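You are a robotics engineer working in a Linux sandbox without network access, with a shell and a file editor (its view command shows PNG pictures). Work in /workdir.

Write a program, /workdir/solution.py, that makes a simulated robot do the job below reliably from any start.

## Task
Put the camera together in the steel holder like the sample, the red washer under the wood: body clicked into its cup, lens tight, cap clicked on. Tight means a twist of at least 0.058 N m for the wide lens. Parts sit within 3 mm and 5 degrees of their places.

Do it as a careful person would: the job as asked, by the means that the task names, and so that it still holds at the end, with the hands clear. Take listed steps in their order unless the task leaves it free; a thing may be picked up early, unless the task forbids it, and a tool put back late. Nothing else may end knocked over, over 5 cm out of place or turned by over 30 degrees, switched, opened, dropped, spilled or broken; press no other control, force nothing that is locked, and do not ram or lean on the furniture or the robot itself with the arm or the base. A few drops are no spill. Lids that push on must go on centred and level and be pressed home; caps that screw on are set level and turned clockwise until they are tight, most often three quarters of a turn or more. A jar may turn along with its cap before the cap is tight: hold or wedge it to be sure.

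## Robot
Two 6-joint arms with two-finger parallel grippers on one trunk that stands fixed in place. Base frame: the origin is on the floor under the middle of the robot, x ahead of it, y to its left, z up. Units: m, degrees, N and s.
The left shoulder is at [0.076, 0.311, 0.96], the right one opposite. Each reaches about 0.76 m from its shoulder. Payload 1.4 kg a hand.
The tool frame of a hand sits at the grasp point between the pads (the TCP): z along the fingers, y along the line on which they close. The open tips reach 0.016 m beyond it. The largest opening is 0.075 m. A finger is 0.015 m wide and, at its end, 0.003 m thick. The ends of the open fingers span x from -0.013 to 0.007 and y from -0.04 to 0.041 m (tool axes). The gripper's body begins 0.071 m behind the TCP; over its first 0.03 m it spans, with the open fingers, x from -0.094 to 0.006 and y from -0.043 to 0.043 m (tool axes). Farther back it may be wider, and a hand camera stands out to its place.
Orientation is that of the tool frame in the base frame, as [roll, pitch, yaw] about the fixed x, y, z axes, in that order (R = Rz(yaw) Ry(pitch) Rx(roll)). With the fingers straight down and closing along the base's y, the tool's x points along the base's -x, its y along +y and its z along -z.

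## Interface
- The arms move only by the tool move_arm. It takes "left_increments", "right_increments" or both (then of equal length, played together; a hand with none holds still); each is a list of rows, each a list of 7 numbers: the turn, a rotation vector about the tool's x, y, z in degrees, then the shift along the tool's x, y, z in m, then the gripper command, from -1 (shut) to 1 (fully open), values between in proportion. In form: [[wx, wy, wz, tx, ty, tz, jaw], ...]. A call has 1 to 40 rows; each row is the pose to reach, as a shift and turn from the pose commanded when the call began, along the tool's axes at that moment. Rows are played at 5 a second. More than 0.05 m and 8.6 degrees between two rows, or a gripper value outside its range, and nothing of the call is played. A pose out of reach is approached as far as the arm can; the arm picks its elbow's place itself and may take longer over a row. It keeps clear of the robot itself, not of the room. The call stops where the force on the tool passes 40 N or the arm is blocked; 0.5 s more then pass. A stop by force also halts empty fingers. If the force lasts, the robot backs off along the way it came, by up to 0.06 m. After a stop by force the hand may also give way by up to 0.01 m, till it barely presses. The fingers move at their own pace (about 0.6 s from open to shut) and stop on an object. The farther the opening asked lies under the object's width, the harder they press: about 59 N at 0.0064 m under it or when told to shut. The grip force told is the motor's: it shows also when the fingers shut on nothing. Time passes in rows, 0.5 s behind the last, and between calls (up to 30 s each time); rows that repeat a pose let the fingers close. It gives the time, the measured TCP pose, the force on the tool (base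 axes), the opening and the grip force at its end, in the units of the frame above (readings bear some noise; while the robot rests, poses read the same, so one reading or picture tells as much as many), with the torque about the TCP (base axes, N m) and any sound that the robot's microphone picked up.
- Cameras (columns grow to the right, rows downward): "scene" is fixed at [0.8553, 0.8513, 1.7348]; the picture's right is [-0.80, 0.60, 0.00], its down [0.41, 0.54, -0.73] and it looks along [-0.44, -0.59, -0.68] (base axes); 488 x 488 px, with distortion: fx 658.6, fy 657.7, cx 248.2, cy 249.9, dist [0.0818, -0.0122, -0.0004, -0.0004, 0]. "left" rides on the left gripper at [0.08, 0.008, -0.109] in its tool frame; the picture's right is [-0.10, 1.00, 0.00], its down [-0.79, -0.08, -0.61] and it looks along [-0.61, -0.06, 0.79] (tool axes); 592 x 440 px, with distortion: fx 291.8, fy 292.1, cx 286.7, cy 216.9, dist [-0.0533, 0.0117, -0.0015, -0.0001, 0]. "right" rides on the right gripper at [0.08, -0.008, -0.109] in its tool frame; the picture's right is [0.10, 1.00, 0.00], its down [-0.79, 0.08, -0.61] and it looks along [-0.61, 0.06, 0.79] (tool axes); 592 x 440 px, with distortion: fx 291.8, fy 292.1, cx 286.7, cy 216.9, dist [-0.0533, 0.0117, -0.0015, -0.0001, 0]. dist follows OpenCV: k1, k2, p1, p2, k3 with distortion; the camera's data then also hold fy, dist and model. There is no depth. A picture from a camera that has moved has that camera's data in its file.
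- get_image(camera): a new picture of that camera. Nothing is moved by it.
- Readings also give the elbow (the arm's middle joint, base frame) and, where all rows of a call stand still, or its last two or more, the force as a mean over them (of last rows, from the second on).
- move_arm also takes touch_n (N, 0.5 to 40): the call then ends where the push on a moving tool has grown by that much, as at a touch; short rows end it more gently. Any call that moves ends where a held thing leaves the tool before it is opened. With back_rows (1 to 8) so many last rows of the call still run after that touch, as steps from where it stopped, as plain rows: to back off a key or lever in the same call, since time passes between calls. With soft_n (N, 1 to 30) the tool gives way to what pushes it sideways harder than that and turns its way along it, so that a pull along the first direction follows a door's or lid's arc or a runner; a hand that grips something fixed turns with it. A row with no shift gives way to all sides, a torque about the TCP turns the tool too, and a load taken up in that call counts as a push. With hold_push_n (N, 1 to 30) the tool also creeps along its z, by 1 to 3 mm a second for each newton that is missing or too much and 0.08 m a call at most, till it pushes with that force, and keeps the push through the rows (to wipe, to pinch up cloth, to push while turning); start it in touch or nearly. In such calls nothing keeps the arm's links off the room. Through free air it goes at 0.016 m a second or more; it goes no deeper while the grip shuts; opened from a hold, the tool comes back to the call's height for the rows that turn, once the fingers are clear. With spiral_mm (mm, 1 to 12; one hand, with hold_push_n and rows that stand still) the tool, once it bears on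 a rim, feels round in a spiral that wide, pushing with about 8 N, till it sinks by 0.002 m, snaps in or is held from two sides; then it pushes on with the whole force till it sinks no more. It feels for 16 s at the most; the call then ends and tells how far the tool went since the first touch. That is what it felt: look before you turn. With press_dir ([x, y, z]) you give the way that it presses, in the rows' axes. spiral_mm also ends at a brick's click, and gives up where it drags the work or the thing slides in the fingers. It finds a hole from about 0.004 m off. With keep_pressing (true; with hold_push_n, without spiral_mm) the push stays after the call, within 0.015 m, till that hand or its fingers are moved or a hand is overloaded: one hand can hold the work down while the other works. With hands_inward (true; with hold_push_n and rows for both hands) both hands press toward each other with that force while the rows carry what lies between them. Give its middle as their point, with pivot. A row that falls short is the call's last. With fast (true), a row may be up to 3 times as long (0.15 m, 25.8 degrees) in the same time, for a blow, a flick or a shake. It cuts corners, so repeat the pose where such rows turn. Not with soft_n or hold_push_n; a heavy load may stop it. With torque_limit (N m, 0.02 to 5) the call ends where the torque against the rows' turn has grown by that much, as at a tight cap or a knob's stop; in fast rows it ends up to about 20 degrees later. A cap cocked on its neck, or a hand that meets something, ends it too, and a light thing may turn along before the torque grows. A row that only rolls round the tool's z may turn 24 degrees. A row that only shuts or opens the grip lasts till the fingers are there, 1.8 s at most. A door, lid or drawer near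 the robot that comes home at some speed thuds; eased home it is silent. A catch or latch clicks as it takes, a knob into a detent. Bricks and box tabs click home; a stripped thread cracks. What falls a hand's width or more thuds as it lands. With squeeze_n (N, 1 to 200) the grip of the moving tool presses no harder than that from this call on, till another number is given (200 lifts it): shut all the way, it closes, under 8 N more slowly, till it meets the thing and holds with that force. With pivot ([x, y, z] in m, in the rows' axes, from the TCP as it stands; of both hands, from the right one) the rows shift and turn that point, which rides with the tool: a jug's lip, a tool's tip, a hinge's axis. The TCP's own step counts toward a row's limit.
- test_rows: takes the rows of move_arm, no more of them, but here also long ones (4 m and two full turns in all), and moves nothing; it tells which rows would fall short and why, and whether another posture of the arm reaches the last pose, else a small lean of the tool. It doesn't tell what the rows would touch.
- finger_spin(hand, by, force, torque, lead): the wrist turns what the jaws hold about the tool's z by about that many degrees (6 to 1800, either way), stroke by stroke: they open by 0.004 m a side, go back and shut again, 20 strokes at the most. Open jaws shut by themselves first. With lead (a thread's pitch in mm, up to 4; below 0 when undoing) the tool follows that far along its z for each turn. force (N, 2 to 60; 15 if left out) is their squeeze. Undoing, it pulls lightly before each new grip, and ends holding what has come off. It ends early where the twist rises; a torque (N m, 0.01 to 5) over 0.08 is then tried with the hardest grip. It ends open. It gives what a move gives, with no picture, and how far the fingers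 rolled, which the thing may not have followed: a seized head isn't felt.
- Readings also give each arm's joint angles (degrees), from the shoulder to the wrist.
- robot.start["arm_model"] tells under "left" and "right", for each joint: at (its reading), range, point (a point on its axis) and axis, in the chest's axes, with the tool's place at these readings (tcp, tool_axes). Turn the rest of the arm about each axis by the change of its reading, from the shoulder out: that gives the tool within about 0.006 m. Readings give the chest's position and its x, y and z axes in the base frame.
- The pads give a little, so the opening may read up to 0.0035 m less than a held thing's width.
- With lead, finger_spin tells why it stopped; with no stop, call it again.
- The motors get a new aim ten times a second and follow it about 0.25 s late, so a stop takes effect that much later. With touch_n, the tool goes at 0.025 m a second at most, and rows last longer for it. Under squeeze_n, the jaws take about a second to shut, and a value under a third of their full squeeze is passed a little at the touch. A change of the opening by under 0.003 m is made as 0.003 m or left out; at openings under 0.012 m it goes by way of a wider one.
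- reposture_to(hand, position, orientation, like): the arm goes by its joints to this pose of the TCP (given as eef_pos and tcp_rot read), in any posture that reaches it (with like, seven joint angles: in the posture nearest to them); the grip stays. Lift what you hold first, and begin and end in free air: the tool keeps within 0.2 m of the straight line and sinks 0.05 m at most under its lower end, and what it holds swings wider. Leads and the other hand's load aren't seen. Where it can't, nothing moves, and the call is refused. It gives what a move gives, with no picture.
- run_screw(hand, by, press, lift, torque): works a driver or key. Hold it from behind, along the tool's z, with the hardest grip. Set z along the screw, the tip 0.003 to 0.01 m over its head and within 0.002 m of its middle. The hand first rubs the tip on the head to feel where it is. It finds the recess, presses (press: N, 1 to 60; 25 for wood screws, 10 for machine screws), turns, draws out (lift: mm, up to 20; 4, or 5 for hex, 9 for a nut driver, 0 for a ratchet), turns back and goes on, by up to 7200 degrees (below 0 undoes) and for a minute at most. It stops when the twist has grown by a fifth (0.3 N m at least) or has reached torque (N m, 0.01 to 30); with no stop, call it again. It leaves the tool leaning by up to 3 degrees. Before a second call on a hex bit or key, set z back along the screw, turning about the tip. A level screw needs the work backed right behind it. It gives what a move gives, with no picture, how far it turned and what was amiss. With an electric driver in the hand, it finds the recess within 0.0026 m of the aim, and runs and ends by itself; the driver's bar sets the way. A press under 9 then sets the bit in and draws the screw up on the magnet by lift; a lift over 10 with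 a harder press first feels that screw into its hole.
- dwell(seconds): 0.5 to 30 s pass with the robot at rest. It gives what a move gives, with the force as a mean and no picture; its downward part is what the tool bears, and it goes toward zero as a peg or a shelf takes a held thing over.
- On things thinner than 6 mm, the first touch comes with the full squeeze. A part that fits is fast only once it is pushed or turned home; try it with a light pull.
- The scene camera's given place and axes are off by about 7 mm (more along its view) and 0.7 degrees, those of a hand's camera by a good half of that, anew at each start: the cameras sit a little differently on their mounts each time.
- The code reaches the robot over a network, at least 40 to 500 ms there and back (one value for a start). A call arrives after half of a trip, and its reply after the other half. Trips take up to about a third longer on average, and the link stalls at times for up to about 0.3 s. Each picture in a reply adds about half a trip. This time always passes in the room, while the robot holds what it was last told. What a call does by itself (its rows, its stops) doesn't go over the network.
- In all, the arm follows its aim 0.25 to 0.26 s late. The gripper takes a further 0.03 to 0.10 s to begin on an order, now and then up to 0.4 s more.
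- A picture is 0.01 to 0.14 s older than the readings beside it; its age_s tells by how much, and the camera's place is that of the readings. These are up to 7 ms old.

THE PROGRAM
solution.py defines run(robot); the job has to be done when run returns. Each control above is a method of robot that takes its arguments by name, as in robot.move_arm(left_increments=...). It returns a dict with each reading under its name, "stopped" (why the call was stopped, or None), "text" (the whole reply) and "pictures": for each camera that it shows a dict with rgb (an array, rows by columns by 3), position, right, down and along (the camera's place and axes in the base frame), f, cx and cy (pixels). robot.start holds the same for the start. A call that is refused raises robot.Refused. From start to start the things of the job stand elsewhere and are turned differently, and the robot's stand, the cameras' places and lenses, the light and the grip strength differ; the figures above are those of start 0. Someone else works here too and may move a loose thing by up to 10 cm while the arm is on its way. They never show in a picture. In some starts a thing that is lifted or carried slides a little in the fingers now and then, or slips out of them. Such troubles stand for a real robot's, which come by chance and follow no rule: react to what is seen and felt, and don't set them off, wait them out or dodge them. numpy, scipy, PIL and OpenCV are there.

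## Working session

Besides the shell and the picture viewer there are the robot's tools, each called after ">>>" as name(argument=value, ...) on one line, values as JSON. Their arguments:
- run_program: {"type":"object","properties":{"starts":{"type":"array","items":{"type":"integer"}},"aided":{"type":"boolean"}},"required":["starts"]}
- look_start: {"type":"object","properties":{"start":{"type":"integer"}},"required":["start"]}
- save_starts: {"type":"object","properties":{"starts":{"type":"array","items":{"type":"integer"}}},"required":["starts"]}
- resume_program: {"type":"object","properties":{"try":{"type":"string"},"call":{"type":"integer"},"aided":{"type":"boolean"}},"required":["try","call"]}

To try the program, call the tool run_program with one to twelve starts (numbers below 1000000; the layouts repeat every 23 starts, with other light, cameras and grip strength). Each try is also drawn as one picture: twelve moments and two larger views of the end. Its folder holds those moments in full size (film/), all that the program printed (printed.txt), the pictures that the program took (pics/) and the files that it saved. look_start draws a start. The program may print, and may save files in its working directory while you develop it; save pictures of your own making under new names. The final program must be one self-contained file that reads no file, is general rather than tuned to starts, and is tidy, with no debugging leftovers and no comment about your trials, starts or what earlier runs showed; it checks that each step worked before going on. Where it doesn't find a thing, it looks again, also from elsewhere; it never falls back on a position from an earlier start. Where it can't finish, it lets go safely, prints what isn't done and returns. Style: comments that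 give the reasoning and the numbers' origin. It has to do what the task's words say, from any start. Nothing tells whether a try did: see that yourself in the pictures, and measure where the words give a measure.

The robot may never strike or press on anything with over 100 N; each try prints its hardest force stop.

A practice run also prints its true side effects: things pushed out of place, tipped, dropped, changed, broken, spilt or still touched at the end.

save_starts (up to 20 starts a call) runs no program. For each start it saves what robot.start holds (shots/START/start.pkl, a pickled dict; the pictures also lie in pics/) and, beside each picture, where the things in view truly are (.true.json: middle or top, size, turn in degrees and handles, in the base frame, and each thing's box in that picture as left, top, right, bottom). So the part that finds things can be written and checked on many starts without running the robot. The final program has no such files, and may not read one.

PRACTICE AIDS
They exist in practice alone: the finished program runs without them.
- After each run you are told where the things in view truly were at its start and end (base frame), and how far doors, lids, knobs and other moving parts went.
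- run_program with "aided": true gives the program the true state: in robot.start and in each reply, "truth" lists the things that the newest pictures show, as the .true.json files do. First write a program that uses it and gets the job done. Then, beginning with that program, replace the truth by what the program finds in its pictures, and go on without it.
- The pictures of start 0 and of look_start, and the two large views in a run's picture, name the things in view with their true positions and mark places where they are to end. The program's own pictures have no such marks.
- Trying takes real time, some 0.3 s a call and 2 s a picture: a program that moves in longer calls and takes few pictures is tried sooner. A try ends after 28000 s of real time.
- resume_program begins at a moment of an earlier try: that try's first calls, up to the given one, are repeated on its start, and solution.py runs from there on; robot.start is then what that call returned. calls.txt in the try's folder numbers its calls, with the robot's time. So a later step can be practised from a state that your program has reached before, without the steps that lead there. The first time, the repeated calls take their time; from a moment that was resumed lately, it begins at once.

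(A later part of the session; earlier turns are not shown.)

```bash
cd /workdir; cat src/c_arm.py src/d_world.py src/e_find.py
```

```text
# ---------------------------------------------------------------- the arms
# Joints here are: base turn, shoulder, elbow, wrist pitch, wrist swing, roll (degrees). Link sizes and ranges
# are those of robot.start["arm_model"]. The elbow's lower limit is raised to where the arm is straight.

SIDES = {"left": 1, "right": -1}
UPPER_ARM, FOREARM, WRIST_LINK = 0.264, np.array([0.245, 0, 0.06]), 0.074
TCP_FROM_WRIST = np.array([0.044, 0, 0.1663])
STRAIGHT_ELBOW = np.arctan2(FOREARM[2], FOREARM[0]) / DEG
JOINT_RANGE = np.array([(-110, 110), (-88, 118), (STRAIGHT_ELBOW, 175), (-88, 88), (-88, 88), (-118, 118)])
DOWN = np.diag([-1.0, 1, -1])
OPEN = 0.075


def spins(axis, degrees):
    """Rotation matrices about one coordinate axis, for any array of angles."""
    angle = np.asarray(degrees, float) * DEG
    out = np.zeros(angle.shape + (3, 3))
    i, j = (axis + 1) % 3, (axis + 2) % 3
    out[..., axis, axis] = 1
    out[..., i, i] = out[..., j, j] = np.cos(angle)
    out[..., j, i], out[..., i, j] = np.sin(angle), -np.sin(angle)
    return out


def leaning(towards, lean):
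    """Tool axes with the fingers lifted by lean from straight down towards a heading, closing level."""
    return spins(2, towards) @ spins(1, -np.asarray(lean)) @ DOWN


def chain(base, joints):
    """The tool's pose, and a point and the direction of each joint's axis, for any array of postures."""
    q1, q2, q3, q4, q5, q6 = np.moveaxis(np.asarray(joints, float), -1, 0)
    plane = spins(2, q1)
    shoulder = base + 0.02 * plane[..., 0]
    elbow = shoulder + UPPER_ARM * (plane @ spins(1, q2))[..., 2]
    wrist = elbow + plane @ spins(1, q2 + q3 - 90) @ FOREARM
    pitched = plane @ spins(1, q2 + q3 + q4 - 180)
    cross = wrist - WRIST_LINK * pitched[..., 2]
    axes = pitched @ spins(0, q5) @ spins(2, q6) @ DOWN
    points = np.stack([shoulder - 0.02 * plane[..., 0], shoulder, elbow, wrist, cross, cross], -2)
    lines = np.stack([plane[..., 2]] + 3 * [plane[..., 1]] + [pitched[..., 0], -axes[..., 2]], -2)
    return pose(cross + axes @ TCP_FROM_WRIST, axes), points, lines


def joint_rates(base, joints):
    """The tool's twist (6 rows) for one degree of each joint (6 columns)."""
    tool, points, lines = chain(base, joints)
    return np.vstack([np.cross(lines, tool[:3, 3] - points).T, lines.T]) * DEG


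def solve_joints(base, tools):
    """The elbow-up posture for any array of tool poses; a pose out of reach gives a straight elbow."""
    cross = tools[..., :3, 3] - tools[..., :3, :3] @ TCP_FROM_WRIST - base
    q1 = np.arctan2(cross[..., 1], cross[..., 0]) / DEG
    wrist = spins(2, -q1) @ tools[..., :3, :3] @ DOWN
    pitch = np.arctan2(wrist[..., 0, 2], wrist[..., 2, 2])
    out = np.hypot(cross[..., 0], cross[..., 1]) - 0.02 + WRIST_LINK * np.sin(pitch)
    up = cross[..., 2] + WRIST_LINK * np.cos(pitch)
    fore = np.linalg.norm(FOREARM)
    bend = np.arccos(np.clip((out ** 2 + up ** 2 - UPPER_ARM ** 2 - fore ** 2) / (2 * UPPER_ARM * fore), -1, 1))
    q2 = (np.arctan2(out, up) - np.arctan2(fore * np.sin(bend), UPPER_ARM + fore * np.cos(bend))) / DEG
    q3 = bend / DEG + STRAIGHT_ELBOW
    return np.stack([q1, q2, q3, pitch / DEG + 180 - q2 - q3, -np.arcsin(np.clip(wrist[..., 1, 2], -1, 1)) / DEG,
                     np.arctan2(wrist[..., 1, 0], wrist[..., 1, 1]) / DEG], -1)


def leeway(joints):
    """Degrees to the nearest joint limit. Near straight, the elbow's degrees buy little reach and count less."""
    room = np.minimum(joints - JOINT_RANGE[:, 0], JOINT_RANGE[:, 1] - joints)
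    room[..., 2] = 0.7 * (room[..., 2] - 14)
    return room.min(-1)


def strides(tools):
    """Shift (m) and turn (degrees) from each pose of a row of poses to the next."""
    turns = Rotation.from_matrix(tools[1:, :3, :3] @ tools[:-1, :3, :3].transpose(0, 2, 1)).magnitude() / DEG
    return np.linalg.norm(np.diff(tools[:, :3, 3], axis=0), axis=1), turns


class Arm:
    """Drives one arm in joint space. Friction keeps each joint at rest within a band round its command, so the
    command leads by the band's edge in the direction of travel; the edges are learnt from every move."""

    # Command less reading (degrees) at which a joint just moves down (first row) or up (second row).
    BAND = np.array([(-0.3, -1.2, -0.5, -0.45, -0.37, -0.4), (0.3, 0.8, 0.42, 0.35, 0.37, 0.4)])
    # N m per degree, from pressing on the table: 80 N m/rad at the three large joints, 14 at the wrist.
    STIFFNESS = np.array([80, 80, 80, 14, 14, 14]) * DEG
    # The base joint's gear has this much play (degrees) to either side, which its reading doesn't show.
    PLAY = 0.165

    def __init__(self, robot, side):
        self.robot, self.side = robot, side
        self.base = np.array(robot.start["chest position"]) + [0.06, 0.3 * SIDES[side], 0]
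        self.band, self.lag, self.joints = self.BAND.copy(), 0.0, None
        self.opening, self.load, self.sounds = OPEN, 0.0, ""
        self.take(robot.start)
        self.command = self.read

    def take(self, reply):
        side = self.side
        self.read = pose(reply[side + "_eef_pos"],
                         Rotation.from_euler("xyz", reply[side + "_tcp_rot"], degrees=True).as_matrix())
        # Angles are rounded to 0.1 degree and the TCP to 0.1 mm; together they fix the joints to about 0.02 degree.
        turn_, shoulder, _, elbow, pitch, swing, roll = reply[side + "_joint angles"]
        rough = np.array([-SIDES[side] * turn_, shoulder, elbow, pitch, SIDES[side] * (swing - 90), SIDES[side] * roll])
        weights = np.r_[np.full(3, 0.7 / MM), np.full(3, 0.7 / DEG)]
        rates = weights[:, None] * joint_rates(self.base, rough)
        error = weights * twist_between(chain(self.base, rough)[0], self.read)
        before, self.joints = self.joints, rough + np.linalg.solve(rates.T @ rates + np.eye(6), rates.T @ error)
        if before is not None:
            self.lag = np.clip(self.lag + self.joints[0] - before[0], -self.PLAY, self.PLAY)
        self.width = reply[side + "_width"]
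        self.force = np.array(reply.get(side + "_mean force", reply[side + "_wrist_force"]))

    def play(self, postures, **options):
        """One call through the commanded postures. Gives the reason if it was stopped."""
        # Where leads reverse, a step may be too long for one row (0.05 m, 8.6 degrees) and is divided.
        postures = np.vstack([solve_joints(self.base, self.command), postures])
        shifts, turns = strides(chain(self.base, postures)[0])
        pieces = np.maximum(shifts / 0.047, turns / 8.2).astype(int) + 1
        poses = chain(self.base, np.vstack([np.linspace(a, b, n + 1)[1:] for a, b, n in zip(postures, postures[1:], pieces)]))[0]
        steps = inverse(self.command) @ poses
        jaw = np.full(len(steps), np.clip(2 * self.opening / OPEN - 1, -1, 1))
        rows = np.c_[turn_of(steps[:, :3, :3]) / DEG, steps[:, :3, 3], jaw]
        reply = self.robot.move_arm(**{self.side + "_increments": rows.tolist()}, **options)
        self.take(reply)
        self.sounds += " ".join(line for line in reply["text"].lower().split("\n") if "sound" in line)
        self.command = self.read if reply["stopped"] else poses[-1]
        return reply["stopped"]

    def jump(self, joints):
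        """Goes to a posture by the robot's own means, which also fixes the command in absolute terms."""
        goal = chain(self.base, joints)[0]
        angles = Rotation.from_matrix(goal[:3, :3]).as_euler("xyz", degrees=True)
        self.take(self.robot.reposture_to(hand=self.side, position=goal[:3, 3].tolist(), orientation=angles.tolist()))
        self.command = goal

    def follow(self, way, pace, push=None, **options):
        """Moves through a list of postures, easing in and out, at most pace m a row (1 degree counts as 5 mm).
        push adds the lead that makes the tool press with that force (base axes)."""
        way = np.vstack([self.joints, way])
        shifts, turns = strides(chain(self.base, way)[0])
        run = np.r_[0, np.cumsum(np.maximum(shifts, 5 * MM * turns) + 1e-7)]
        # A cosine profile peaks at 1.57 times its mean. Of a call's 40 rows, 30 are left for the way itself.
        count = int(np.ceil(1.57 * run[-1] / pace)) + 2
        marks = np.linspace(0, run[-1], count // 30 + 2)
        for start, end in zip(marks, marks[1:]):
            share = (1 - np.cos(np.linspace(0, np.pi, count // (len(marks) - 1) + 2)[1:])) / 2
            part = np.stack([np.interp(start + (end - start) * share, run, column) for column in way.T], 1)
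            stopped = self.lead_through(part, push, options)
            if stopped:
                return stopped
        return None

    def lead_through(self, way, push, options):
        steps = np.diff(np.vstack([self.joints, way]), axis=0)
        moving = np.abs(steps).sum(0) > 0.04
        # The first row takes up the slack, so that all joints set off together. Idle joints rest mid-band,
        # and so do all once they have arrived: there they neither creep nor lean on anything.
        steps, way = steps[[0, *range(len(way)), -1, -1, -1]], np.vstack([self.joints, way, way[[-1, -1, -1]]])
        leads = np.where(moving, np.where(steps > 0, self.band[1], self.band[0]), self.band.mean(0))
        if push is None:
            leads[-1] = self.band.mean(0)
        else:
            leads += np.outer(np.linspace(0, 1, len(way)), self.bend(push))
        stopped = self.play(way + leads + self.bend(self.load * UP), **options)
        self.missed = moving, (steps[-1] > 0).astype(int), way[-1] - self.joints
        return stopped

    def bend(self, force):
        """The lead at which the tool exerts a force (base axes)."""
        return joint_rates(self.base, self.joints)[:3].T @ force / DEG / self.STIFFNESS

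    def learn_band(self):
        """After a move through free air, what a joint has missed its goal by is partly chance and partly an
        error in the band's edge. A change of load shifts both edges alike, so the other edge follows a little."""
        moving, upward, missed = self.missed
        for j in np.flatnonzero(moving):
            error = np.clip(missed[j], -0.5, 0.5)
            self.band[upward[j], j] += 0.3 * error
            self.band[1 - upward[j], j] += 0.1 * error

    def set_fingers(self, opening, **options):
        """Opens or shuts while all joints rest mid-band."""
        self.opening = opening
        return self.play([self.joints + self.band.mean(0) + self.bend(self.load * UP)] * 3, **options)


# ---------------------------------------------------------------- where everything is

def spread_of(shift, turn_degrees):
    """Covariance of a twist from its standard deviations in mm and degrees (one for all axes, or three)."""
    return np.diag(np.r_[np.ones(3) * shift * MM, np.ones(3) * turn_degrees * DEG] ** 2)


def about_point(rates, offset):
    """The same twists, taken about a point at offset from their origin."""
    return np.vstack([rates[:3] - cross_matrix(offset) @ rates[3:], rates[3:]])


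class World:
    """One Kalman filter over the arms' errors, the cameras' mounts and the poses of all things. Each camera or
    thing hangs on a parent (None for the room), so that a part follows the hand or the holder that bears it."""

    # An arm's errors: six joint offsets and six passing joint errors (degrees), the wrist's droop when the hand
    # is level (degrees), a factor on the base joint's play, and a shift of the whole arm (m).
    ARM_MEAN = np.r_[0, -0.6, 0.3, 1.2, 0, 0, np.zeros(6), 0.8, 1, 0, 0, -2 * MM]
    PASSING = np.array([0.08, 0.1, 0.12, 0.2, 0.2, 0.2])
    ARM_SPREAD = np.r_[0.5, 0.8, 1.0, 2.7, 1.8, 2.0, PASSING, 0.3, 0.4, np.full(3, 4 * MM)]
    # What one picture can't be trusted below, however many edge points agree: the shapes aren't exact.
    FLOOR = spread_of(0.15, 0.15)

    def __init__(self, robot, arms):
        self.robot, self.arms = robot, arms
        self.slot, size = {}, 0
        for name in [*arms, "scene", *(side + " camera" for side in arms), *SHAPES]:
            length = len(self.ARM_MEAN) if name in arms else 6
            self.slot[name], size = slice(size, size + length), size + length
        self.cov = np.zeros((size, size))
        self.state, self.parent, self.known_joints = {}, {}, {}
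        for side, arm in arms.items():
            # The joint offsets leave the TCP about true in the rest posture, which ties the shift to them.
            tie = np.eye(len(self.ARM_MEAN))
            tie[-3:, :6] = -joint_rates(arm.base, [0, 5, 95, 80, 0, 0])[:3]
            self.state[side] = tie @ self.ARM_MEAN
            self.cov[self.slot[side], self.slot[side]] = tie * self.ARM_SPREAD ** 2 @ tie.T
            self.known_joints[side] = arm.joints
            mount = inverse(arm.read) @ Picture(robot.start["pictures"][side]).read
            self.put(side + " camera", side, mount, spread_of(4.5, 0.3), local=True)
        self.put("scene", None, Picture(robot.start["pictures"]["scene"]).read, spread_of(8, 0.7))

    def put(self, name, parent, where, spread, local=False):
        """Starts a thing afresh at a pose; spread is its covariance on the parent, in the parent's axes."""
        self.state[name] = where if local else inverse(self.pose(parent)) @ where
        self.parent[name] = parent
        self.cov[self.slot[name]] = self.cov[:, self.slot[name]] = 0
        self.doubt(name, spread)

    def doubt(self, name, spread):
        self.cov[self.slot[name], self.slot[name]] += spread

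    def forget(self, name):
        self.state.pop(name, None)

    def things(self):
        return [name for name in SHAPES if name in self.state]

    def scene(self, without=()):
        poses = {name: self.pose(name) for name in self.things() if name not in without}
        return [(name, solid, where @ solid.frame) for name, where in poses.items() for solid in SHAPES[name]]

    def joint_errors(self, side, joints):
        """The matrix that turns an arm's errors into true less read joint angles."""
        mix = np.hstack([np.eye(6), np.eye(6), np.zeros((6, 5))])
        mix[3, 12] = -np.sin((joints[1:4].sum() - 180) * DEG) * np.cos(joints[4] * DEG)
        mix[0, 13] = -self.arms[side].lag
        return mix

    def tool(self, side, joints):
        """Where the tool truly is at these joint readings."""
        errors = self.state[side]
        return chain(self.arms[side].base + errors[-3:], joints + self.joint_errors(side, joints) @ errors)[0]

    def postures(self, side, tools):
        """The joint readings at which the tool truly has these poses."""
        errors = self.state[side]
        true = solve_joints(self.arms[side].base + errors[-3:], tools)
        joints = true - errors[:6] - errors[6:12]
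        joints[..., 3] += errors[12] * np.sin((joints[..., 1:4].sum(-1) - 180) * DEG) * np.cos(joints[..., 4] * DEG)
        joints[..., 0] += errors[13] * self.arms[side].lag
        return joints

    def pose(self, name):
        if name is None:
            return np.eye(4)
        if name in self.arms:
            return self.tool(name, self.arms[name].joints)
        return self.pose(self.parent[name]) @ self.state[name]

    def rates(self, name):
        """The twist of a thing in the room for each of the filter's errors."""
        out = np.zeros((6, len(self.cov)))
        if name in self.arms:
            arm = self.arms[name]
            mix = self.joint_errors(name, arm.joints)
            out[:, self.slot[name]] = joint_rates(arm.base, arm.joints + mix @ self.state[name]) @ mix
            out[:3, self.slot[name]][:, -3:] = np.eye(3)
        elif name is not None:
            axes = self.pose(self.parent[name])[:3, :3]
            out = about_point(self.rates(self.parent[name]), axes @ self.state[name][:3, 3])
            out[:, self.slot[name]] += np.kron(np.eye(2), axes)
        return out

    def relative_rates(self, name, other):
        return self.rates(name) - about_point(self.rates(other), self.pose(name)[:3, 3] - self.pose(other)[:3, 3])

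    def corrected(self, state, errors):
        return {name: value + errors[self.slot[name]] if name in self.arms else twisted(value, errors[self.slot[name]])
                for name, value in state.items()}

    def catch_up(self, side):
        """The passing joint errors fade into new ones as the joints move, within some ten degrees."""
        moved = np.abs(self.arms[side].joints - self.known_joints[side])
        self.known_joints[side] = self.arms[side].joints
        kept = np.exp(-(moved + 0.3 * moved.max()) / 10)
        rows = np.arange(len(self.cov))[self.slot[side]][6:12]
        self.state[side] = self.state[side] * np.r_[np.ones(6), kept, np.ones(5)]
        self.cov[rows] *= kept[:, None]
        self.cov[:, rows] *= kept
        self.cov[rows, rows] += (1 - kept ** 2) * self.PASSING ** 2

    def picture(self, camera, data=None):
        """A new picture of "scene", "left" or "right"; it may be fitted as long as that arm hasn't moved."""
        picture = Picture(data or self.robot.get_image(camera=camera)["pictures"][camera])
        picture.camera = camera + " camera" if camera in self.arms else camera
        if camera in self.arms:
            self.catch_up(camera)
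            hide_gripper(picture, self.state[picture.camera], self.arms[camera].width, 3)
        return picture

    def outline(self, picture, names):
        camera = self.pose(picture.camera)
        if names[0] in self.arms:
            return FingerOutline(picture, camera, names[0], self.pose(names[0]), self.arms[names[0]].width)
        return Outline(picture, camera, self.scene(), names)

    def twist_rates(self, picture, outline, names):
        """Pixel shifts of the outline for the twists of the things against the camera: [point, axis, twist]."""
        rates = pixel_rates(picture, self.pose(picture.camera), outline.points)
        out = np.zeros((len(rates), 2, 6 * len(names)))
        for i, name in enumerate(names):
            own = outline.owner == name
            lever = outline.points[own] - self.pose(name)[:3, 3]
            out[own, :, 6 * i:6 * i + 6] = np.concatenate([rates[own], np.cross(lever[:, None], rates[own])], 2)
        return out

    def trial(self, picture, names, tries=3):
        """The best fit of some things' outlines to a picture, not yet adopted; None if they are out of sight."""
        outline = self.outline(picture, names)
        if len(outline.points) < 12:
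            return None
        link = np.vstack([self.relative_rates(name, picture.camera) for name in names])
        spread = link @ self.cov @ link.T + np.kron(np.eye(len(names)), self.FLOOR)
        prior = np.linalg.inv(spread)
        gain = self.cov @ link.T @ prior
        starts, stride = likely_twists(picture, outline, self.twist_rates(picture, outline, names), spread, tries)
        kept, best = self.state, None
        for twist in starts:
            for sigma in [s for s in (6.0, 4.0, 2.5) if s < 1.3 * stride] + [1.5, 0.9, 0.7]:
                drawn = link @ gain @ twist
                self.state = self.corrected(kept, gain @ twist)
                outline = self.outline(picture, names)
                if len(outline.points) < 12:
                    break
                rates = np.einsum("ni,nim->nm", outline.normals, self.twist_rates(picture, outline, names))
                offsets, weights = outline.search(picture, int(2.5 * sigma + 1))
                for _ in range(3):
                    target, trust = matched(offsets, weights, rates @ (twist - drawn), sigma)
                    # Neighbouring points err alike, so each counts with twice its own scatter.
                    weighted = rates.T * trust / (2 * sigma) ** 2
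                    twist = np.linalg.solve(prior + weighted @ rates, weighted @ (target + rates @ drawn))
            else:
                score = trust.sum() / (len(trust) + 10) - 0.002 * twist @ prior @ twist
                if best is None or score > best.score:
                    learnt = spread - np.linalg.inv(prior + weighted @ rates)
                    best = SimpleNamespace(
                        score=score, state=self.corrected(kept, gain @ twist), cov=self.cov - gain @ learnt @ gain.T,
                        points={name: (outline.owner == name).sum() for name in names}, outline=outline, trust=trust,
                        support={name: trust[outline.owner == name].sum() / ((outline.owner == name).sum() + 3)
                                 for name in names})
        self.state = kept
        return best

    def adopt(self, fit):
        self.state, self.cov = fit.state, (fit.cov + fit.cov.T) / 2

    def fit(self, picture, names, least=0.3):
        """Fits things to a picture and adopts the result if enough of their outline lies on edges."""
        fit = self.trial(picture, names)
        if fit is None or fit.score < least:
            return None
        self.adopt(fit)
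        return fit


# ---------------------------------------------------------------- finding things

def find_board(world, picture):
    """Looks for the white board on the brown table, anywhere in front of the robot. True if it is found."""
    cell, corner = 4 * MM, np.array([0.1, -0.75])
    x, y = np.meshgrid(corner[0] + cell * np.arange(225), corner[1] + cell * np.arange(375), indexing="ij")
    local = carry(inverse(world.pose(picture.camera)), np.c_[x.ravel(), y.ravel(), np.full(x.size, BOARD_HEIGHT)])
    colour = picture.sample(picture.project(local).reshape(*x.shape, 2))
    # Red less blue, over brightness: about 0 on the board and 0.6 on the table.
    brown = np.clip(colour[..., 1] / (colour[..., 0] + 20) / 0.2 - 1.2, -1, 1) * picture.shows(local).reshape(x.shape)
    u, v = np.meshgrid(*2 * [cell * np.arange(-88, 89)], indexing="ij")
    seeds = []
    for yaw in range(-21, 22, 3):
        inside = np.abs(np.stack([u, v], -1) @ about_z(yaw)[:2, :2]) - SHAPES["board"][0].high[:2]
        rim = np.sign(inside.max(-1)) * (np.abs(inside.max(-1)) < 16 * MM)
        match = cv2.matchTemplate(brown.astype(np.float32), rim.astype(np.float32), cv2.TM_CCORR)
        at = corner + cell * (np.array(np.unravel_index(match.argmax(), match.shape)) + 88)
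        seeds.append((match.max(), pose([*at, BOARD_HEIGHT], about_z(yaw))))
    world.put("board", None, max(seeds, key=lambda seed: seed[0])[1], spread_of([20, 20, 1], [0.1, 0.1, 2.5]))
    for name, (x, y) in FIXTURES.items():
        world.put(name, "board", pose([x * MM, y * MM, 0]), spread_of([2, 2, 0.1], [0.05, 0.05, 1]), local=True)
    if world.fit(picture, ["board", *FIXTURES], 0.35):
        return True
    for name in ("board", *FIXTURES):
        world.forget(name)
    return False
```

```bash
cd /workdir; cat src/f_plan.py src/g_hand.py src/h_job.py
```

```text
# ---------------------------------------------------------------- where the hand can be

def hand_balls():
    """The hand as balls in tool axes (mm): x, y, z, radius, and the share of the opening by which y grows."""
    balls = []
    for z, thickness, far in [(15.3, 3, -4.5), (10, 3.3, -10), (2.5, 5, -16.5), (-8, 7, -25), (-19, 10, -35),
                              (-30, 14.5, -45), (-42, 19.5, -55), (-53, 26, -61), (-64, 26, -61)]:
        for x in np.linspace(5.8, far, int((6 - far) / 14) + 2):
            balls += [(x, side * y, z, 0, side / 2) for side in (-1, 1) for y in (0, thickness)]
    fingers = len(balls)
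    # The gripper's body with its corners, its motor, the wrist, and the camera on its stalk.
    balls += [(x, y, -86, 16, 0) for x in (-79, -56, -33, -10) for y in (-30, -10, 10, 30)]
    balls += [(x, y, -71, 0, 0) for x in (-94, 6) for y in (-45, -15, 15, 45)]
    balls += [(-44, 0, -125, 32, 0), (-44, 0, -166, 42, 0), (20, 0, -127, 12, 0), (50, 0, -118, 12, 0)]
    balls += [(80, y, -109, 19, 0) for y in (-8, 8)]
    balls = np.array(balls, float)
    return balls[:, :3] * MM, balls[:, 3] * MM, balls[:, 4], fingers


HAND_POINTS, HAND_RADII, HAND_SPREAD, FINGER_BALLS = hand_balls()
# Desk things that I don't model stand beyond the board's far edge and ends: the hand keeps 45 mm over the table there.
BEYOND_BOARD = [Solid("table", -8, 37, hx=150, hy=600, at=(290, 0)), Solid("table", -8, 80, hx=100, hy=600, at=(350, 0)),
                Solid("table", -8, 37, hx=300, hy=100, at=(150, 490)), Solid("table", -8, 37, hx=300, hy=100, at=(150, -490))]


def hand_points(tools, openings):
    local = HAND_POINTS + np.multiply.outer(np.broadcast_to(openings, len(tools)), np.outer(HAND_SPREAD, [0, 1, 0]))
    return local @ tools[:, :3, :3].transpose(0, 2, 1) + tools[:, None, :3, 3]


def gaps(scene, points, radii, most=20 * MM):
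    """Gap from each ball (points[pose, ball]) to the nearest solid, up to most."""
    flat, radii = points.reshape(-1, 3), np.broadcast_to(radii, points.shape[:2]).ravel()
    out = np.full(len(flat), most)
    for _, solid, frame in scene:
        corners = carry(frame, list(itertools.product(*zip(solid.low, solid.high))))
        near = np.flatnonzero(flat[:, 2] - radii < corners[:, 2].max() + most)
        reach = (radii[near] + most)[:, None]
        near = near[((flat[near] > corners.min(0) - reach) & (flat[near] < corners.max(0) + reach)).all(1)]
        out[near] = np.minimum(out[near], solid.distance(carry(inverse(frame), flat[near])) - radii[near])
    return out.reshape(points.shape[:2])


def obstacles(world, without=()):
    board = world.pose("board")
    table = Solid("table", -50, -8, hx=900, hy=900)
    return world.scene(without) + [("table", solid, board @ solid.frame) for solid in BEYOND_BOARD + [table]]


def hand_gaps(scene, tools, openings, most=20 * MM):
    """The least gap round the hand at each pose. Fingertips may come close to what a part lies on."""
    points = hand_points(tools, openings)
    floor = [entry for entry in scene if entry[1].paint in ("white", "table")]
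    bonus = np.where(np.arange(len(HAND_RADII)) < FINGER_BALLS, 5 * MM, 0)
    return np.minimum(gaps([entry for entry in scene if entry[1].paint not in ("white", "table")], points, HAND_RADII, most),
                      gaps(floor, points, HAND_RADII - bonus, most)).min(1)


def hull_points(name):
    """Points on a part's edges, to keep it clear of other things."""
    return np.vstack([carry(solid.frame, solid.edges(np.zeros(3), 10 * MM)[0]) for solid in SHAPES[name]])


def way_back(tools):
    """The direction in which open fingers leave a part: up and a little back, within the pads' planes."""
    closing = tools[..., :3, 1]
    return unit(UP - closing * closing[..., 2:] - 0.4 * tools[..., :3, 2])


# ---------------------------------------------------------------- grips
# The middle of the pad's end (tool axes). Whatever the lean, the finger's lowest corner is about 7 mm under it.
PAD_END = np.array([0.5, 0, 10]) * MM
PAD_MIDDLE = np.array([-2, 0, 7]) * MM
ROUND = pose(np.zeros(3), spins(2, np.arange(0, 360, 7.5)))
HALF_TURN = pose(np.zeros(3), spins(2, [0, 180]))
SYMMETRY = {name: HALF_TURN if name in ("body", "wood") else ROUND for name in SEATS}


def list_grips(name):
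    """The ways to hold a part: the tool's pose on it, the width between the pads and a cost for a poorer hold."""
    grips = []

    def add(point, axes, width, cost, pad=PAD_END):
        grips.append((pose(np.array(point) * MM - axes @ pad, axes), width * MM, cost))

    if name == "body":
        # Round the barrel or, less firmly, the thread.
        for height, width, cost in [(46, 22, 0), (54, 22, 0.1), (70, 16.4, 0.6)]:
            for towards, lean in itertools.product(range(-180, 0, 10), [*range(55, 145, 5), *range(-140, -50, 10)]):
                add((0, 0, height), leaning(towards, lean), width, cost, PAD_MIDDLE)
    elif name == "wood":
        # Across its width anywhere along it, or across its thickness well beside the hole.
        for angle in range(0, 360, 10):
            for along in (-40, -20, 0, 20, 40):
                add((0, along, 20), leaning(-90, angle), 50, (along / 50) ** 2, PAD_MIDDLE)
            for along, flip in itertools.product((-38, 38), (-90, 90)):
                add((0, along, 17.5), spins(2, angle) @ spins(0, flip), 35, 0.5, PAD_MIDDLE)
    else:
        # Rings are best taken with the fingertips 3 mm past them, which a ring lying flat doesn't allow.
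        heights = {"cup": [(27, 0), (32, 0.3), (12, 1.5)], "washer": [(4, 0), (7.3, 1)], "plate": [(4.5, 0), (7.3, 1)],
                   "lens": [(9, 0)], "cap": [(9, 0)]}[name]
        for (height, cost), lean in itertools.product(heights, range(-180, 180, 5) if name == "cup" else range(-30, 65, 5)):
            add((0, 0, height), leaning(0, lean), 2 * SHAPES[name][0].r / MM, cost)
    tools, widths, costs = map(np.array, zip(*grips))
    own = [(name, solid, solid.frame) for solid in SHAPES[name]]
    free = gaps(own, hand_points(tools, widths)[:, FINGER_BALLS:], HAND_RADII[FINGER_BALLS:]).min(1) > 12 * MM
    return SimpleNamespace(tools=tools[free], widths=widths[free], costs=costs[free])


GRIPS = {name: list_grips(name) for name in SEATS}
# How much wider than the part the fingers stand when they come and when they leave.
COMING, LEAVING = 14 * MM, 7 * MM
# For each part: how high its origin must be to pass over what is in the holder (mm).
ENTRIES = {"cup": 53, "body": 53, "washer": 104, "wood": 104, "plate": 104, "lens": 106, "cap": 114}
# How far above its seat a part is let go (mm). Fingers can't follow the plate down to the wood.
RELEASES = {"cup": 5, "body": 5, "washer": 9, "wood": 1, "plate": 6, "lens": 3, "cap": 3}


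def grip_costs(world, side, name, where, chosen, rise, spare, scene=None):
    """For some grips, the cost of having the hand on a part that lies at where, with the tool's pose for each.
    The arm must also reach the pose raised by rise and the pose drawn back. Without a scene only reach counts."""
    grips = GRIPS[name]
    tools = where @ SYMMETRY[name][:, None] @ grips.tools[chosen]
    widths = np.broadcast_to(grips.widths[chosen], tools.shape[:2])
    # The fingers point no higher than level, the hand is over the table top, and the camera is ahead of
    # the robot's own bench, which ends at x = 0.17.
    lowest = (tools[..., 2, :3] @ HAND_POINTS[FINGER_BALLS:].T - HAND_RADII[FINGER_BALLS:]).min(-1) + tools[..., 2, 3]
    fine = (tools[..., 2, 2] < 0.15) & (lowest > TABLE_HEIGHT) & (tools[..., 0, :3] @ HAND_POINTS[-1] + tools[..., 0, 3] > 0.22)
    back = way_back(tools)
    room = leeway(world.postures(side, np.stack([shifted(tools[fine], by) for by in (0, 0.04 * back[fine], rise * UP)]))).min(0)
    cost = np.full(fine.shape, np.inf)
    cost[fine] = np.where(room > 2, (8 / np.maximum(room, 2)) ** 2, np.inf)
    fine = np.isfinite(cost)
    if scene is not None and fine.any():
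        tried = [(tools[fine], widths[fine])] + [(shifted(tools[fine], far * back[fine]), widths[fine] + spare)
                                                 for far in (0, 0.012, 0.025, 0.04)]
        gap = np.min([hand_gaps(scene, *each) for each in tried], 0)
        cost[fine] += np.where(gap > 1 * MM, (4 * MM / np.maximum(gap, 1 * MM)) ** 2, np.inf)
    best, columns = cost.argmin(0), np.arange(len(chosen))
    return cost[best, columns], tools[best, columns]


def resting_poses(name):
    """The ways a part can lie still on a level face at the origin, each with a cost for being unsteady."""
    def all_round(height, tilt, along, cost):
        return [(pose([0, 0, height * MM], about_z(towards) @ spins(0, tilt)) @ pose([0, 0, -along * MM]), cost)
                for towards in range(0, 360, 15)]

    if name == "body":
        # It lies on a flat of its flange and on the end of its thread, 7 degrees from level.
        return all_round(15.4, 97.4, 27.9, 0)
    if name == "wood":
        return all_round(0, 0, 0, 0) + all_round(55, 90, 17.5, 0.5) + all_round(55, -90, 17.5, 0.5)
    return [(np.eye(4), 0)] + (all_round(15.4, 90, 18, 2) if name == "cup" else [])


def free_places(world, name, scene):
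    """Poses on the board where a part could be put down, at least 15 mm from all else and from the board's edge."""
    board, hull = world.pose("board"), hull_points(name)
    rests = resting_poses(name)
    spots = [(x, y, 0) for x in np.arange(-0.09, 0.1, 0.03) for y in np.arange(-0.26, 0.27, 0.04)]
    places = np.array([shifted(where, spot) for where, _ in rests for spot in spots])
    costs = np.repeat([cost for _, cost in rests], len(spots))
    points = hull @ places[:, :3, :3].transpose(0, 2, 1) + places[:, None, :3, 3]
    others = [entry for entry in scene if entry[1].paint not in ("white", "table")]
    gap = gaps(others, carry(board, points), 0, 40 * MM).min(1)
    free = (np.abs(points[..., :2]) < [0.115, 0.29]).all((1, 2)) & (gap > 15 * MM)
    return board @ places[free], costs[free] + (15 * MM / gap[free]) ** 2


def plan_move(world, name):
    """How to take a part and where to bring it: into the holder if one grip serves at both ends, else to a place
    on the board from where a second grip, of either hand, does. None if there is no such way."""
    grips, scene, here = GRIPS[name], obstacles(world, [name]), world.pose(name)
    goal = shifted(world.pose("holder") @ seat(name), RELEASES[name] * MM * UP)
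    rise = (ENTRIES[name] + 8 - SEATS[name] - RELEASES[name]) * MM
    every = np.arange(len(grips.costs))
    takes = {side: grip_costs(world, side, name, here, every, 0.025, COMING, scene) for side in SIDES}
    fits = {side: grip_costs(world, side, name, goal, every, rise, LEAVING, scene) for side in SIDES}

    def move(side, chosen, costs, tools, final):
        best = np.argmin(costs)
        k = chosen[best]
        return SimpleNamespace(cost=costs[best], side=side, grip=grips.tools[k], width=grips.widths[k], final=final,
                               take=takes[side][1][k], put=tools[best])

    # Reach and room count double in the holder, where the fine work is done.
    best = min((move(side, every, takes[side][0] + 2 * fits[side][0] + grips.costs, fits[side][1], True)
                for side in SIDES), key=lambda m: m.cost)
    # Putting down and taking up again is a risk of its own.
    detour = 6
    if best.cost < detour + 2:
        return best
    first = {side: np.argsort(takes[side][0] + grips.costs)[:min(40, np.isfinite(takes[side][0]).sum())] for side in SIDES}
    second = {side: np.argsort(2 * fits[side][0] + grips.costs)[:min(40, np.isfinite(fits[side][0]).sum())] for side in SIDES}

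    def by_way_of(place, cost, among):
        onward = [(grip_costs(world, side, name, place, k, 0.025, COMING, among)[0] + 2 * fits[side][0][k] + grips.costs[k]).min()
                  for side, k in second.items() if len(k)]
        cost += detour + min(onward, default=np.inf) + 3 * np.linalg.norm(place[:2, 3] - here[:2, 3])
        moves = []
        for side, k in first.items():
            if len(k) and np.isfinite(cost):
                costs, tools = grip_costs(world, side, name, place, k, 0.025, LEAVING, among)
                moves.append(move(side, k, cost + costs + takes[side][0][k] + grips.costs[k], tools, False))
        return min(moves, key=lambda m: m.cost, default=SimpleNamespace(cost=np.inf))

    places, costs = free_places(world, name, scene)
    bounds = np.array([by_way_of(place, cost, None).cost for place, cost in zip(places, costs)])
    for tried, i in enumerate(np.argsort(bounds)[:300]):
        if bounds[i] >= best.cost or (tried > 40 and not best.final):
            break
        best = min(best, by_way_of(places[i], costs[i], scene), key=lambda m: m.cost)
    return best if np.isfinite(best.cost) else None


def view_pose(world, side, target, distance, slope, aside=0):
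    """A reachable, free pose from which the camera sees target beside the fingers, about slope degrees from
    straight above and aside degrees round from the arm's own direction. None if there is none."""
    mount = world.state[side + " camera"]
    ray = mount[:3, :3] @ unit([0, -0.33, 1])
    towards, lean, stretch = (a.ravel() for a in np.meshgrid(np.arange(-60, 61, 10), np.arange(-10, 61, 5), [1, 1.15, 1.3, 1.5]))
    axes = leaning(heading(target - world.arms[side].base) + towards, lean)
    tools = pose(target - axes @ mount[:3, 3] - (axes @ ray) * (stretch * distance)[:, None], axes)
    room, gap = leeway(world.postures(side, tools)), hand_gaps(obstacles(world), tools, OPEN, 30 * MM)
    cost = (((lean + 19 - slope) / 15) ** 2 + ((towards - aside) / 25) ** 2 + 6 * (stretch - 1)
            + (8 / np.maximum(room, 1)) ** 2 + (15 * MM / np.maximum(gap, 1 * MM)) ** 2)
    cost[(room < 3) | (gap < 12 * MM) | ((tools @ mount)[:, 0, 3] < 0.2)] = np.inf
    return tools[cost.argmin()] if np.isfinite(cost.min()) else None


# ---------------------------------------------------------------- moving a hand among the things

class Lost(Exception):
    """A step didn't work out; the part has to be found and taken anew."""


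class Hand:
    """An arm that moves by true poses, looks with its camera and knows what it holds."""

    # Metres a row (five rows a second): through free air, near things, and where parts meet.
    BRISK, SLOW, CREEP = 30 * MM, 10 * MM, 3 * MM
    # Scatter of a small correction, by joint (degrees).
    SCATTER = np.array([0.1, 0.12, 0.12, 0.15, 0.18, 0.12])

    def __init__(self, world, side):
        self.world, self.side, self.arm = world, side, world.arms[side]
        self.rest = np.array([35.0 * SIDES[side], 5, 98, 77, 0, 0])
        self.held, self.held_width, self.parked = None, 0, False

    def pose(self):
        return self.world.pose(self.side)

    def move(self, way, pace, free=True, **options):
        """Follows postures. When the base joint reverses, its motor has to cross the play first."""
        way = np.array(way, float).reshape(-1, 6)
        swing = way[-1, 0] - self.arm.joints[0]
        if abs(swing) > 0.04:
            way[:, 0] += self.world.state[self.side][13] * (np.sign(swing) * self.arm.PLAY - self.arm.lag)
        self.parked = False
        stopped = self.arm.follow(way, pace, **options)
        if stopped:
            raise Lost(stopped)
        if free:
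            self.arm.learn_band()

    def line(self, goal, pace, **options):
        start = self.pose()
        twist = twist_between(start, goal)
        tools = np.array([twisted(start, share * twist) for share in np.linspace(0, 1, 9)[1:]])
        self.move(self.world.postures(self.side, tools), pace, **options)

    def shift(self, by, pace, **options):
        self.line(shifted(self.pose(), by), pace, **options)

    def travel(self, goal):
        """Goes to a posture on the lowest arc that keeps 15 mm from everything, less only near its two ends.
        Lifting by the shoulder alone is always in reach, and a part that slips out doesn't fall far."""
        start, share = self.arm.joints, np.linspace(0, 1, 50)
        scene, best = obstacles(self.world, [self.held]), None
        for lift in (0, 2, 4, 6, 9, 12, 16, 21, 27):
            across = np.clip((share - 0.1) / 0.8, 0, 1) if lift else share
            way = start + np.outer(across, goal - start)
            way[:, 1] -= lift * np.sin(np.clip(np.minimum(share, 1 - share) / 0.25, 0, 1) * np.pi / 2)
            tools = np.array([self.world.tool(self.side, joints) for joints in way])
            gap = hand_gaps(scene, tools, self.arm.width)
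            if self.held:
                hull = carry(self.world.state[self.held], hull_points(self.held))
                gap = np.minimum(gap, gaps(scene, hull @ tools[:, :3, :3].transpose(0, 2, 1) + tools[:, None, :3, 3], 0).min(1))
            from_ends = [gap[end] + 0.25 * np.linalg.norm(tools[:, :3, 3] - tools[end, :3, 3], axis=1) for end in (0, -1)]
            lack = (np.minimum(np.minimum(*from_ends), 15 * MM) - gap).max()
            if best is None or lack < best[0]:
                best = lack, way
            if lack < 1 * MM:
                break
        self.move(best[1][1:], self.BRISK)

    def go(self, tool):
        self.travel(self.world.postures(self.side, tool))

    def park(self):
        if not self.parked:
            self.travel(self.rest)
            self.parked = True

    def settle(self, goal, point, tolerance, tries=6):
        """Corrects the pose until a point that rides with the tool is within tolerance of where goal puts it.
        Height and angles (1 degree as 0.3 mm) count less. Every joint that stirs adds scatter, so few are used."""
        weights = np.r_[1, 1, 0.35, np.full(3, 0.3 * MM / DEG)]
        for left in range(tries, -1, -1):
            lever = point - goal[:3, 3]
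            error = weights * about_point(twist_between(self.pose(), goal)[:, None], lever)[:, 0]
            if np.linalg.norm(error) < tolerance or not left:
                return np.linalg.norm(error)
            rates = weights[:, None] * about_point(joint_rates(self.arm.base, self.arm.joints), lever)
            scatter = (self.SCATTER * np.linalg.norm(rates, axis=0)) ** 2
            choices = []
            for used in list(itertools.product((0, 1), repeat=6))[1:]:
                step = np.linalg.solve((rates * used).T @ (rates * used) + (0.1 * MM) ** 2 * np.eye(6), (rates * used).T @ error)
                choices.append((np.sum((error - rates @ step) ** 2) + 0.5 * scatter @ used, step))
            self.move(self.arm.joints + min(choices, key=lambda c: c[0])[1], self.CREEP)

    def fingers(self, opening, **options):
        self.arm.set_fingers(min(opening, OPEN), **options)

    def look(self):
        """A picture, with the camera's pose corrected by the things whose places are well known."""
        world = self.world
        picture = world.picture(self.side)
        if not self.held and self.arm.width > 0.036:
            world.fit(picture, [self.side], 0.45)
        steady = [name for name in world.things() if name in ("board", *FIXTURES) or world.parent[name] == "holder"]
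        picture.anchors = world.fit(picture, steady)
        return picture


# ---------------------------------------------------------------- the job

# Squeeze (N) on each part.
SQUEEZES = {"cup": 25, "body": 50, "washer": 10, "wood": 50, "plate": 20, "lens": 20, "cap": 12}


class Job:
    def __init__(self, robot):
        self.robot = robot
        self.world = World(robot, {side: Arm(robot, side) for side in SIDES})
        self.hands = {side: Hand(self.world, side) for side in SIDES}

    def use(self, side):
        """The hand that works next; the other one waits out at its side."""
        for other in self.hands.values():
            if other.side != side:
                other.park()
        return self.hands[side]

    def start(self):
        for hand in self.hands.values():
            hand.arm.jump(hand.rest)
            hand.parked = True

    def nearest_grip(self, name, move):
        """The planned grip on the part as it is now known to lie, turned as little as its symmetry allows."""
        turns = pose(np.zeros(3), spins(2, np.arange(0, 360, 1 if SYMMETRY[name] is ROUND else 180)))
        tools = self.world.pose(name) @ turns @ move.grip
        return tools[np.argmax((tools[:, :3, :3] * move.take[:3, :3]).sum((1, 2)))]

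    def sight(self, hand, name):
        picture = hand.look()
        if not self.world.fit(picture, [name], 0.35):
            raise Lost(f"the {name} isn't where it was")
        return picture

    def take(self, name, move):
        world, hand = self.world, self.use(move.side)
        hand.arm.opening = min(move.width + COMING, OPEN)
        hand.go(shifted(move.take, 0.04 * way_back(move.take)))
        for back in (0.018, 0):
            world.doubt(name, spread_of([1.5, 1.5, 0.2], [0.5, 0.5, 2]))
            self.sight(hand, name)
            grip = self.nearest_grip(name, move)
            goal = shifted(grip, back * way_back(grip))
            hand.line(goal, hand.SLOW * 0.6)
        self.sight(hand, name)
        grip = self.nearest_grip(name, move)
        hand.settle(grip, carry(grip, PAD_END), 1.2 * MM, 3)
        held = inverse(hand.pose()) @ world.pose(name)
        hand.fingers(0, squeeze_n=SQUEEZES[name])
        print(f"  took {name}: width {hand.arm.width / MM:.1f}")
        if not -4 * MM < hand.arm.width - move.width < 1.5 * MM:
            raise Lost(f"the fingers didn't close on the {name}")
        # The pads centre the part and square it up; along them it stays as it lay.
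        planned = inverse(move.grip)
        centre = carry(move.grip, PAD_END)
        held = shifted(planned, (carry(held, centre) - carry(planned, centre)) * [1, 0, 1])
        world.put(name, hand.side, held, spread_of([1.5, 0.3, 1.5], [0.7, 2.5, 0.7]), local=True)
        hand.held, hand.held_width = name, hand.arm.width
        hand.shift(0.025 * UP, hand.SLOW * 0.6, free=False)
        self.sight(hand, name)
        return hand

    def over_seat(self, hand, name, height):
        """The tool's pose that puts the held part upright on the holder's axis, its origin at height (mm)."""
        world = self.world
        part = inverse(world.pose("holder")) @ world.pose(name)
        upright = turn(np.cross(part[:3, 2], UP)) @ part[:3, :3]
        yaw = heading(upright[:, 0])
        if SYMMETRY[name] is HALF_TURN:
            yaw -= wrapped(yaw - heading(seat(name)[:3, 0]), 180)
        return world.pose("holder") @ pose([0, 0, height * MM], about_z(yaw)) @ inverse(world.state[name])

    def align(self, hand, name, height, tolerance=0.5 * MM):
        for _ in range(3):
            self.sight(hand, name)
            goal = self.over_seat(hand, name, height)
            before = hand.arm.joints
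            left = hand.settle(goal, carry(goal, self.world.state[name][:3, 3]), tolerance)
            print(f"  align {name} at {height}: left {left / MM:.2f}")
            if before is hand.arm.joints:
                break

    def let_go(self, hand, name, width):
        hand.fingers(width + LEAVING)
        hand.held = None
        hand.shift(0.04 * way_back(hand.pose()), hand.SLOW, free=False)

    def put_in(self, hand, name, move):
        world = self.world
        above = shifted(move.put, (ENTRIES[name] + 8 - SEATS[name] - RELEASES[name]) * MM * UP)
        hand.go(above)
        self.sight(hand, name)
        hand.line(self.over_seat(hand, name, ENTRIES[name] + 3), hand.CREEP)
        self.align(hand, name, ENTRIES[name] + 3)
        depth = (inverse(world.pose("holder")) @ world.pose(name))[2, 3] - (SEATS[name] + RELEASES[name]) * MM
        hand.shift(-depth * UP, hand.CREEP, free=False)
        hand.look()
        self.let_go(hand, name, move.width)
        world.put(name, "holder", seat(name), spread_of([0.5, 0.5, 2], [1, 1, 2]), local=True)
        hand.look()

    def put_down(self, hand, name, move):
        world = self.world
        rest = move.put @ inverse(move.grip)
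        hand.go(shifted(move.put, 0.025 * UP))
        self.sight(hand, name)
        hand.line(rest @ inverse(world.state[name]), hand.CREEP * 1.5, free=False)
        self.let_go(hand, name, move.width)
        world.put(name, "board", rest, spread_of([3, 3, 0.5], [1, 1, 5]))
        self.sight(hand, name)

    def install(self, name):
        for _ in range(4):
            move = plan_move(self.world, name)
            print(name, move.side, move.final, round(move.cost, 1))
            hand = self.take(name, move)
            if move.final:
                self.put_in(hand, name, move)
                return
            self.put_down(hand, name, move)
```

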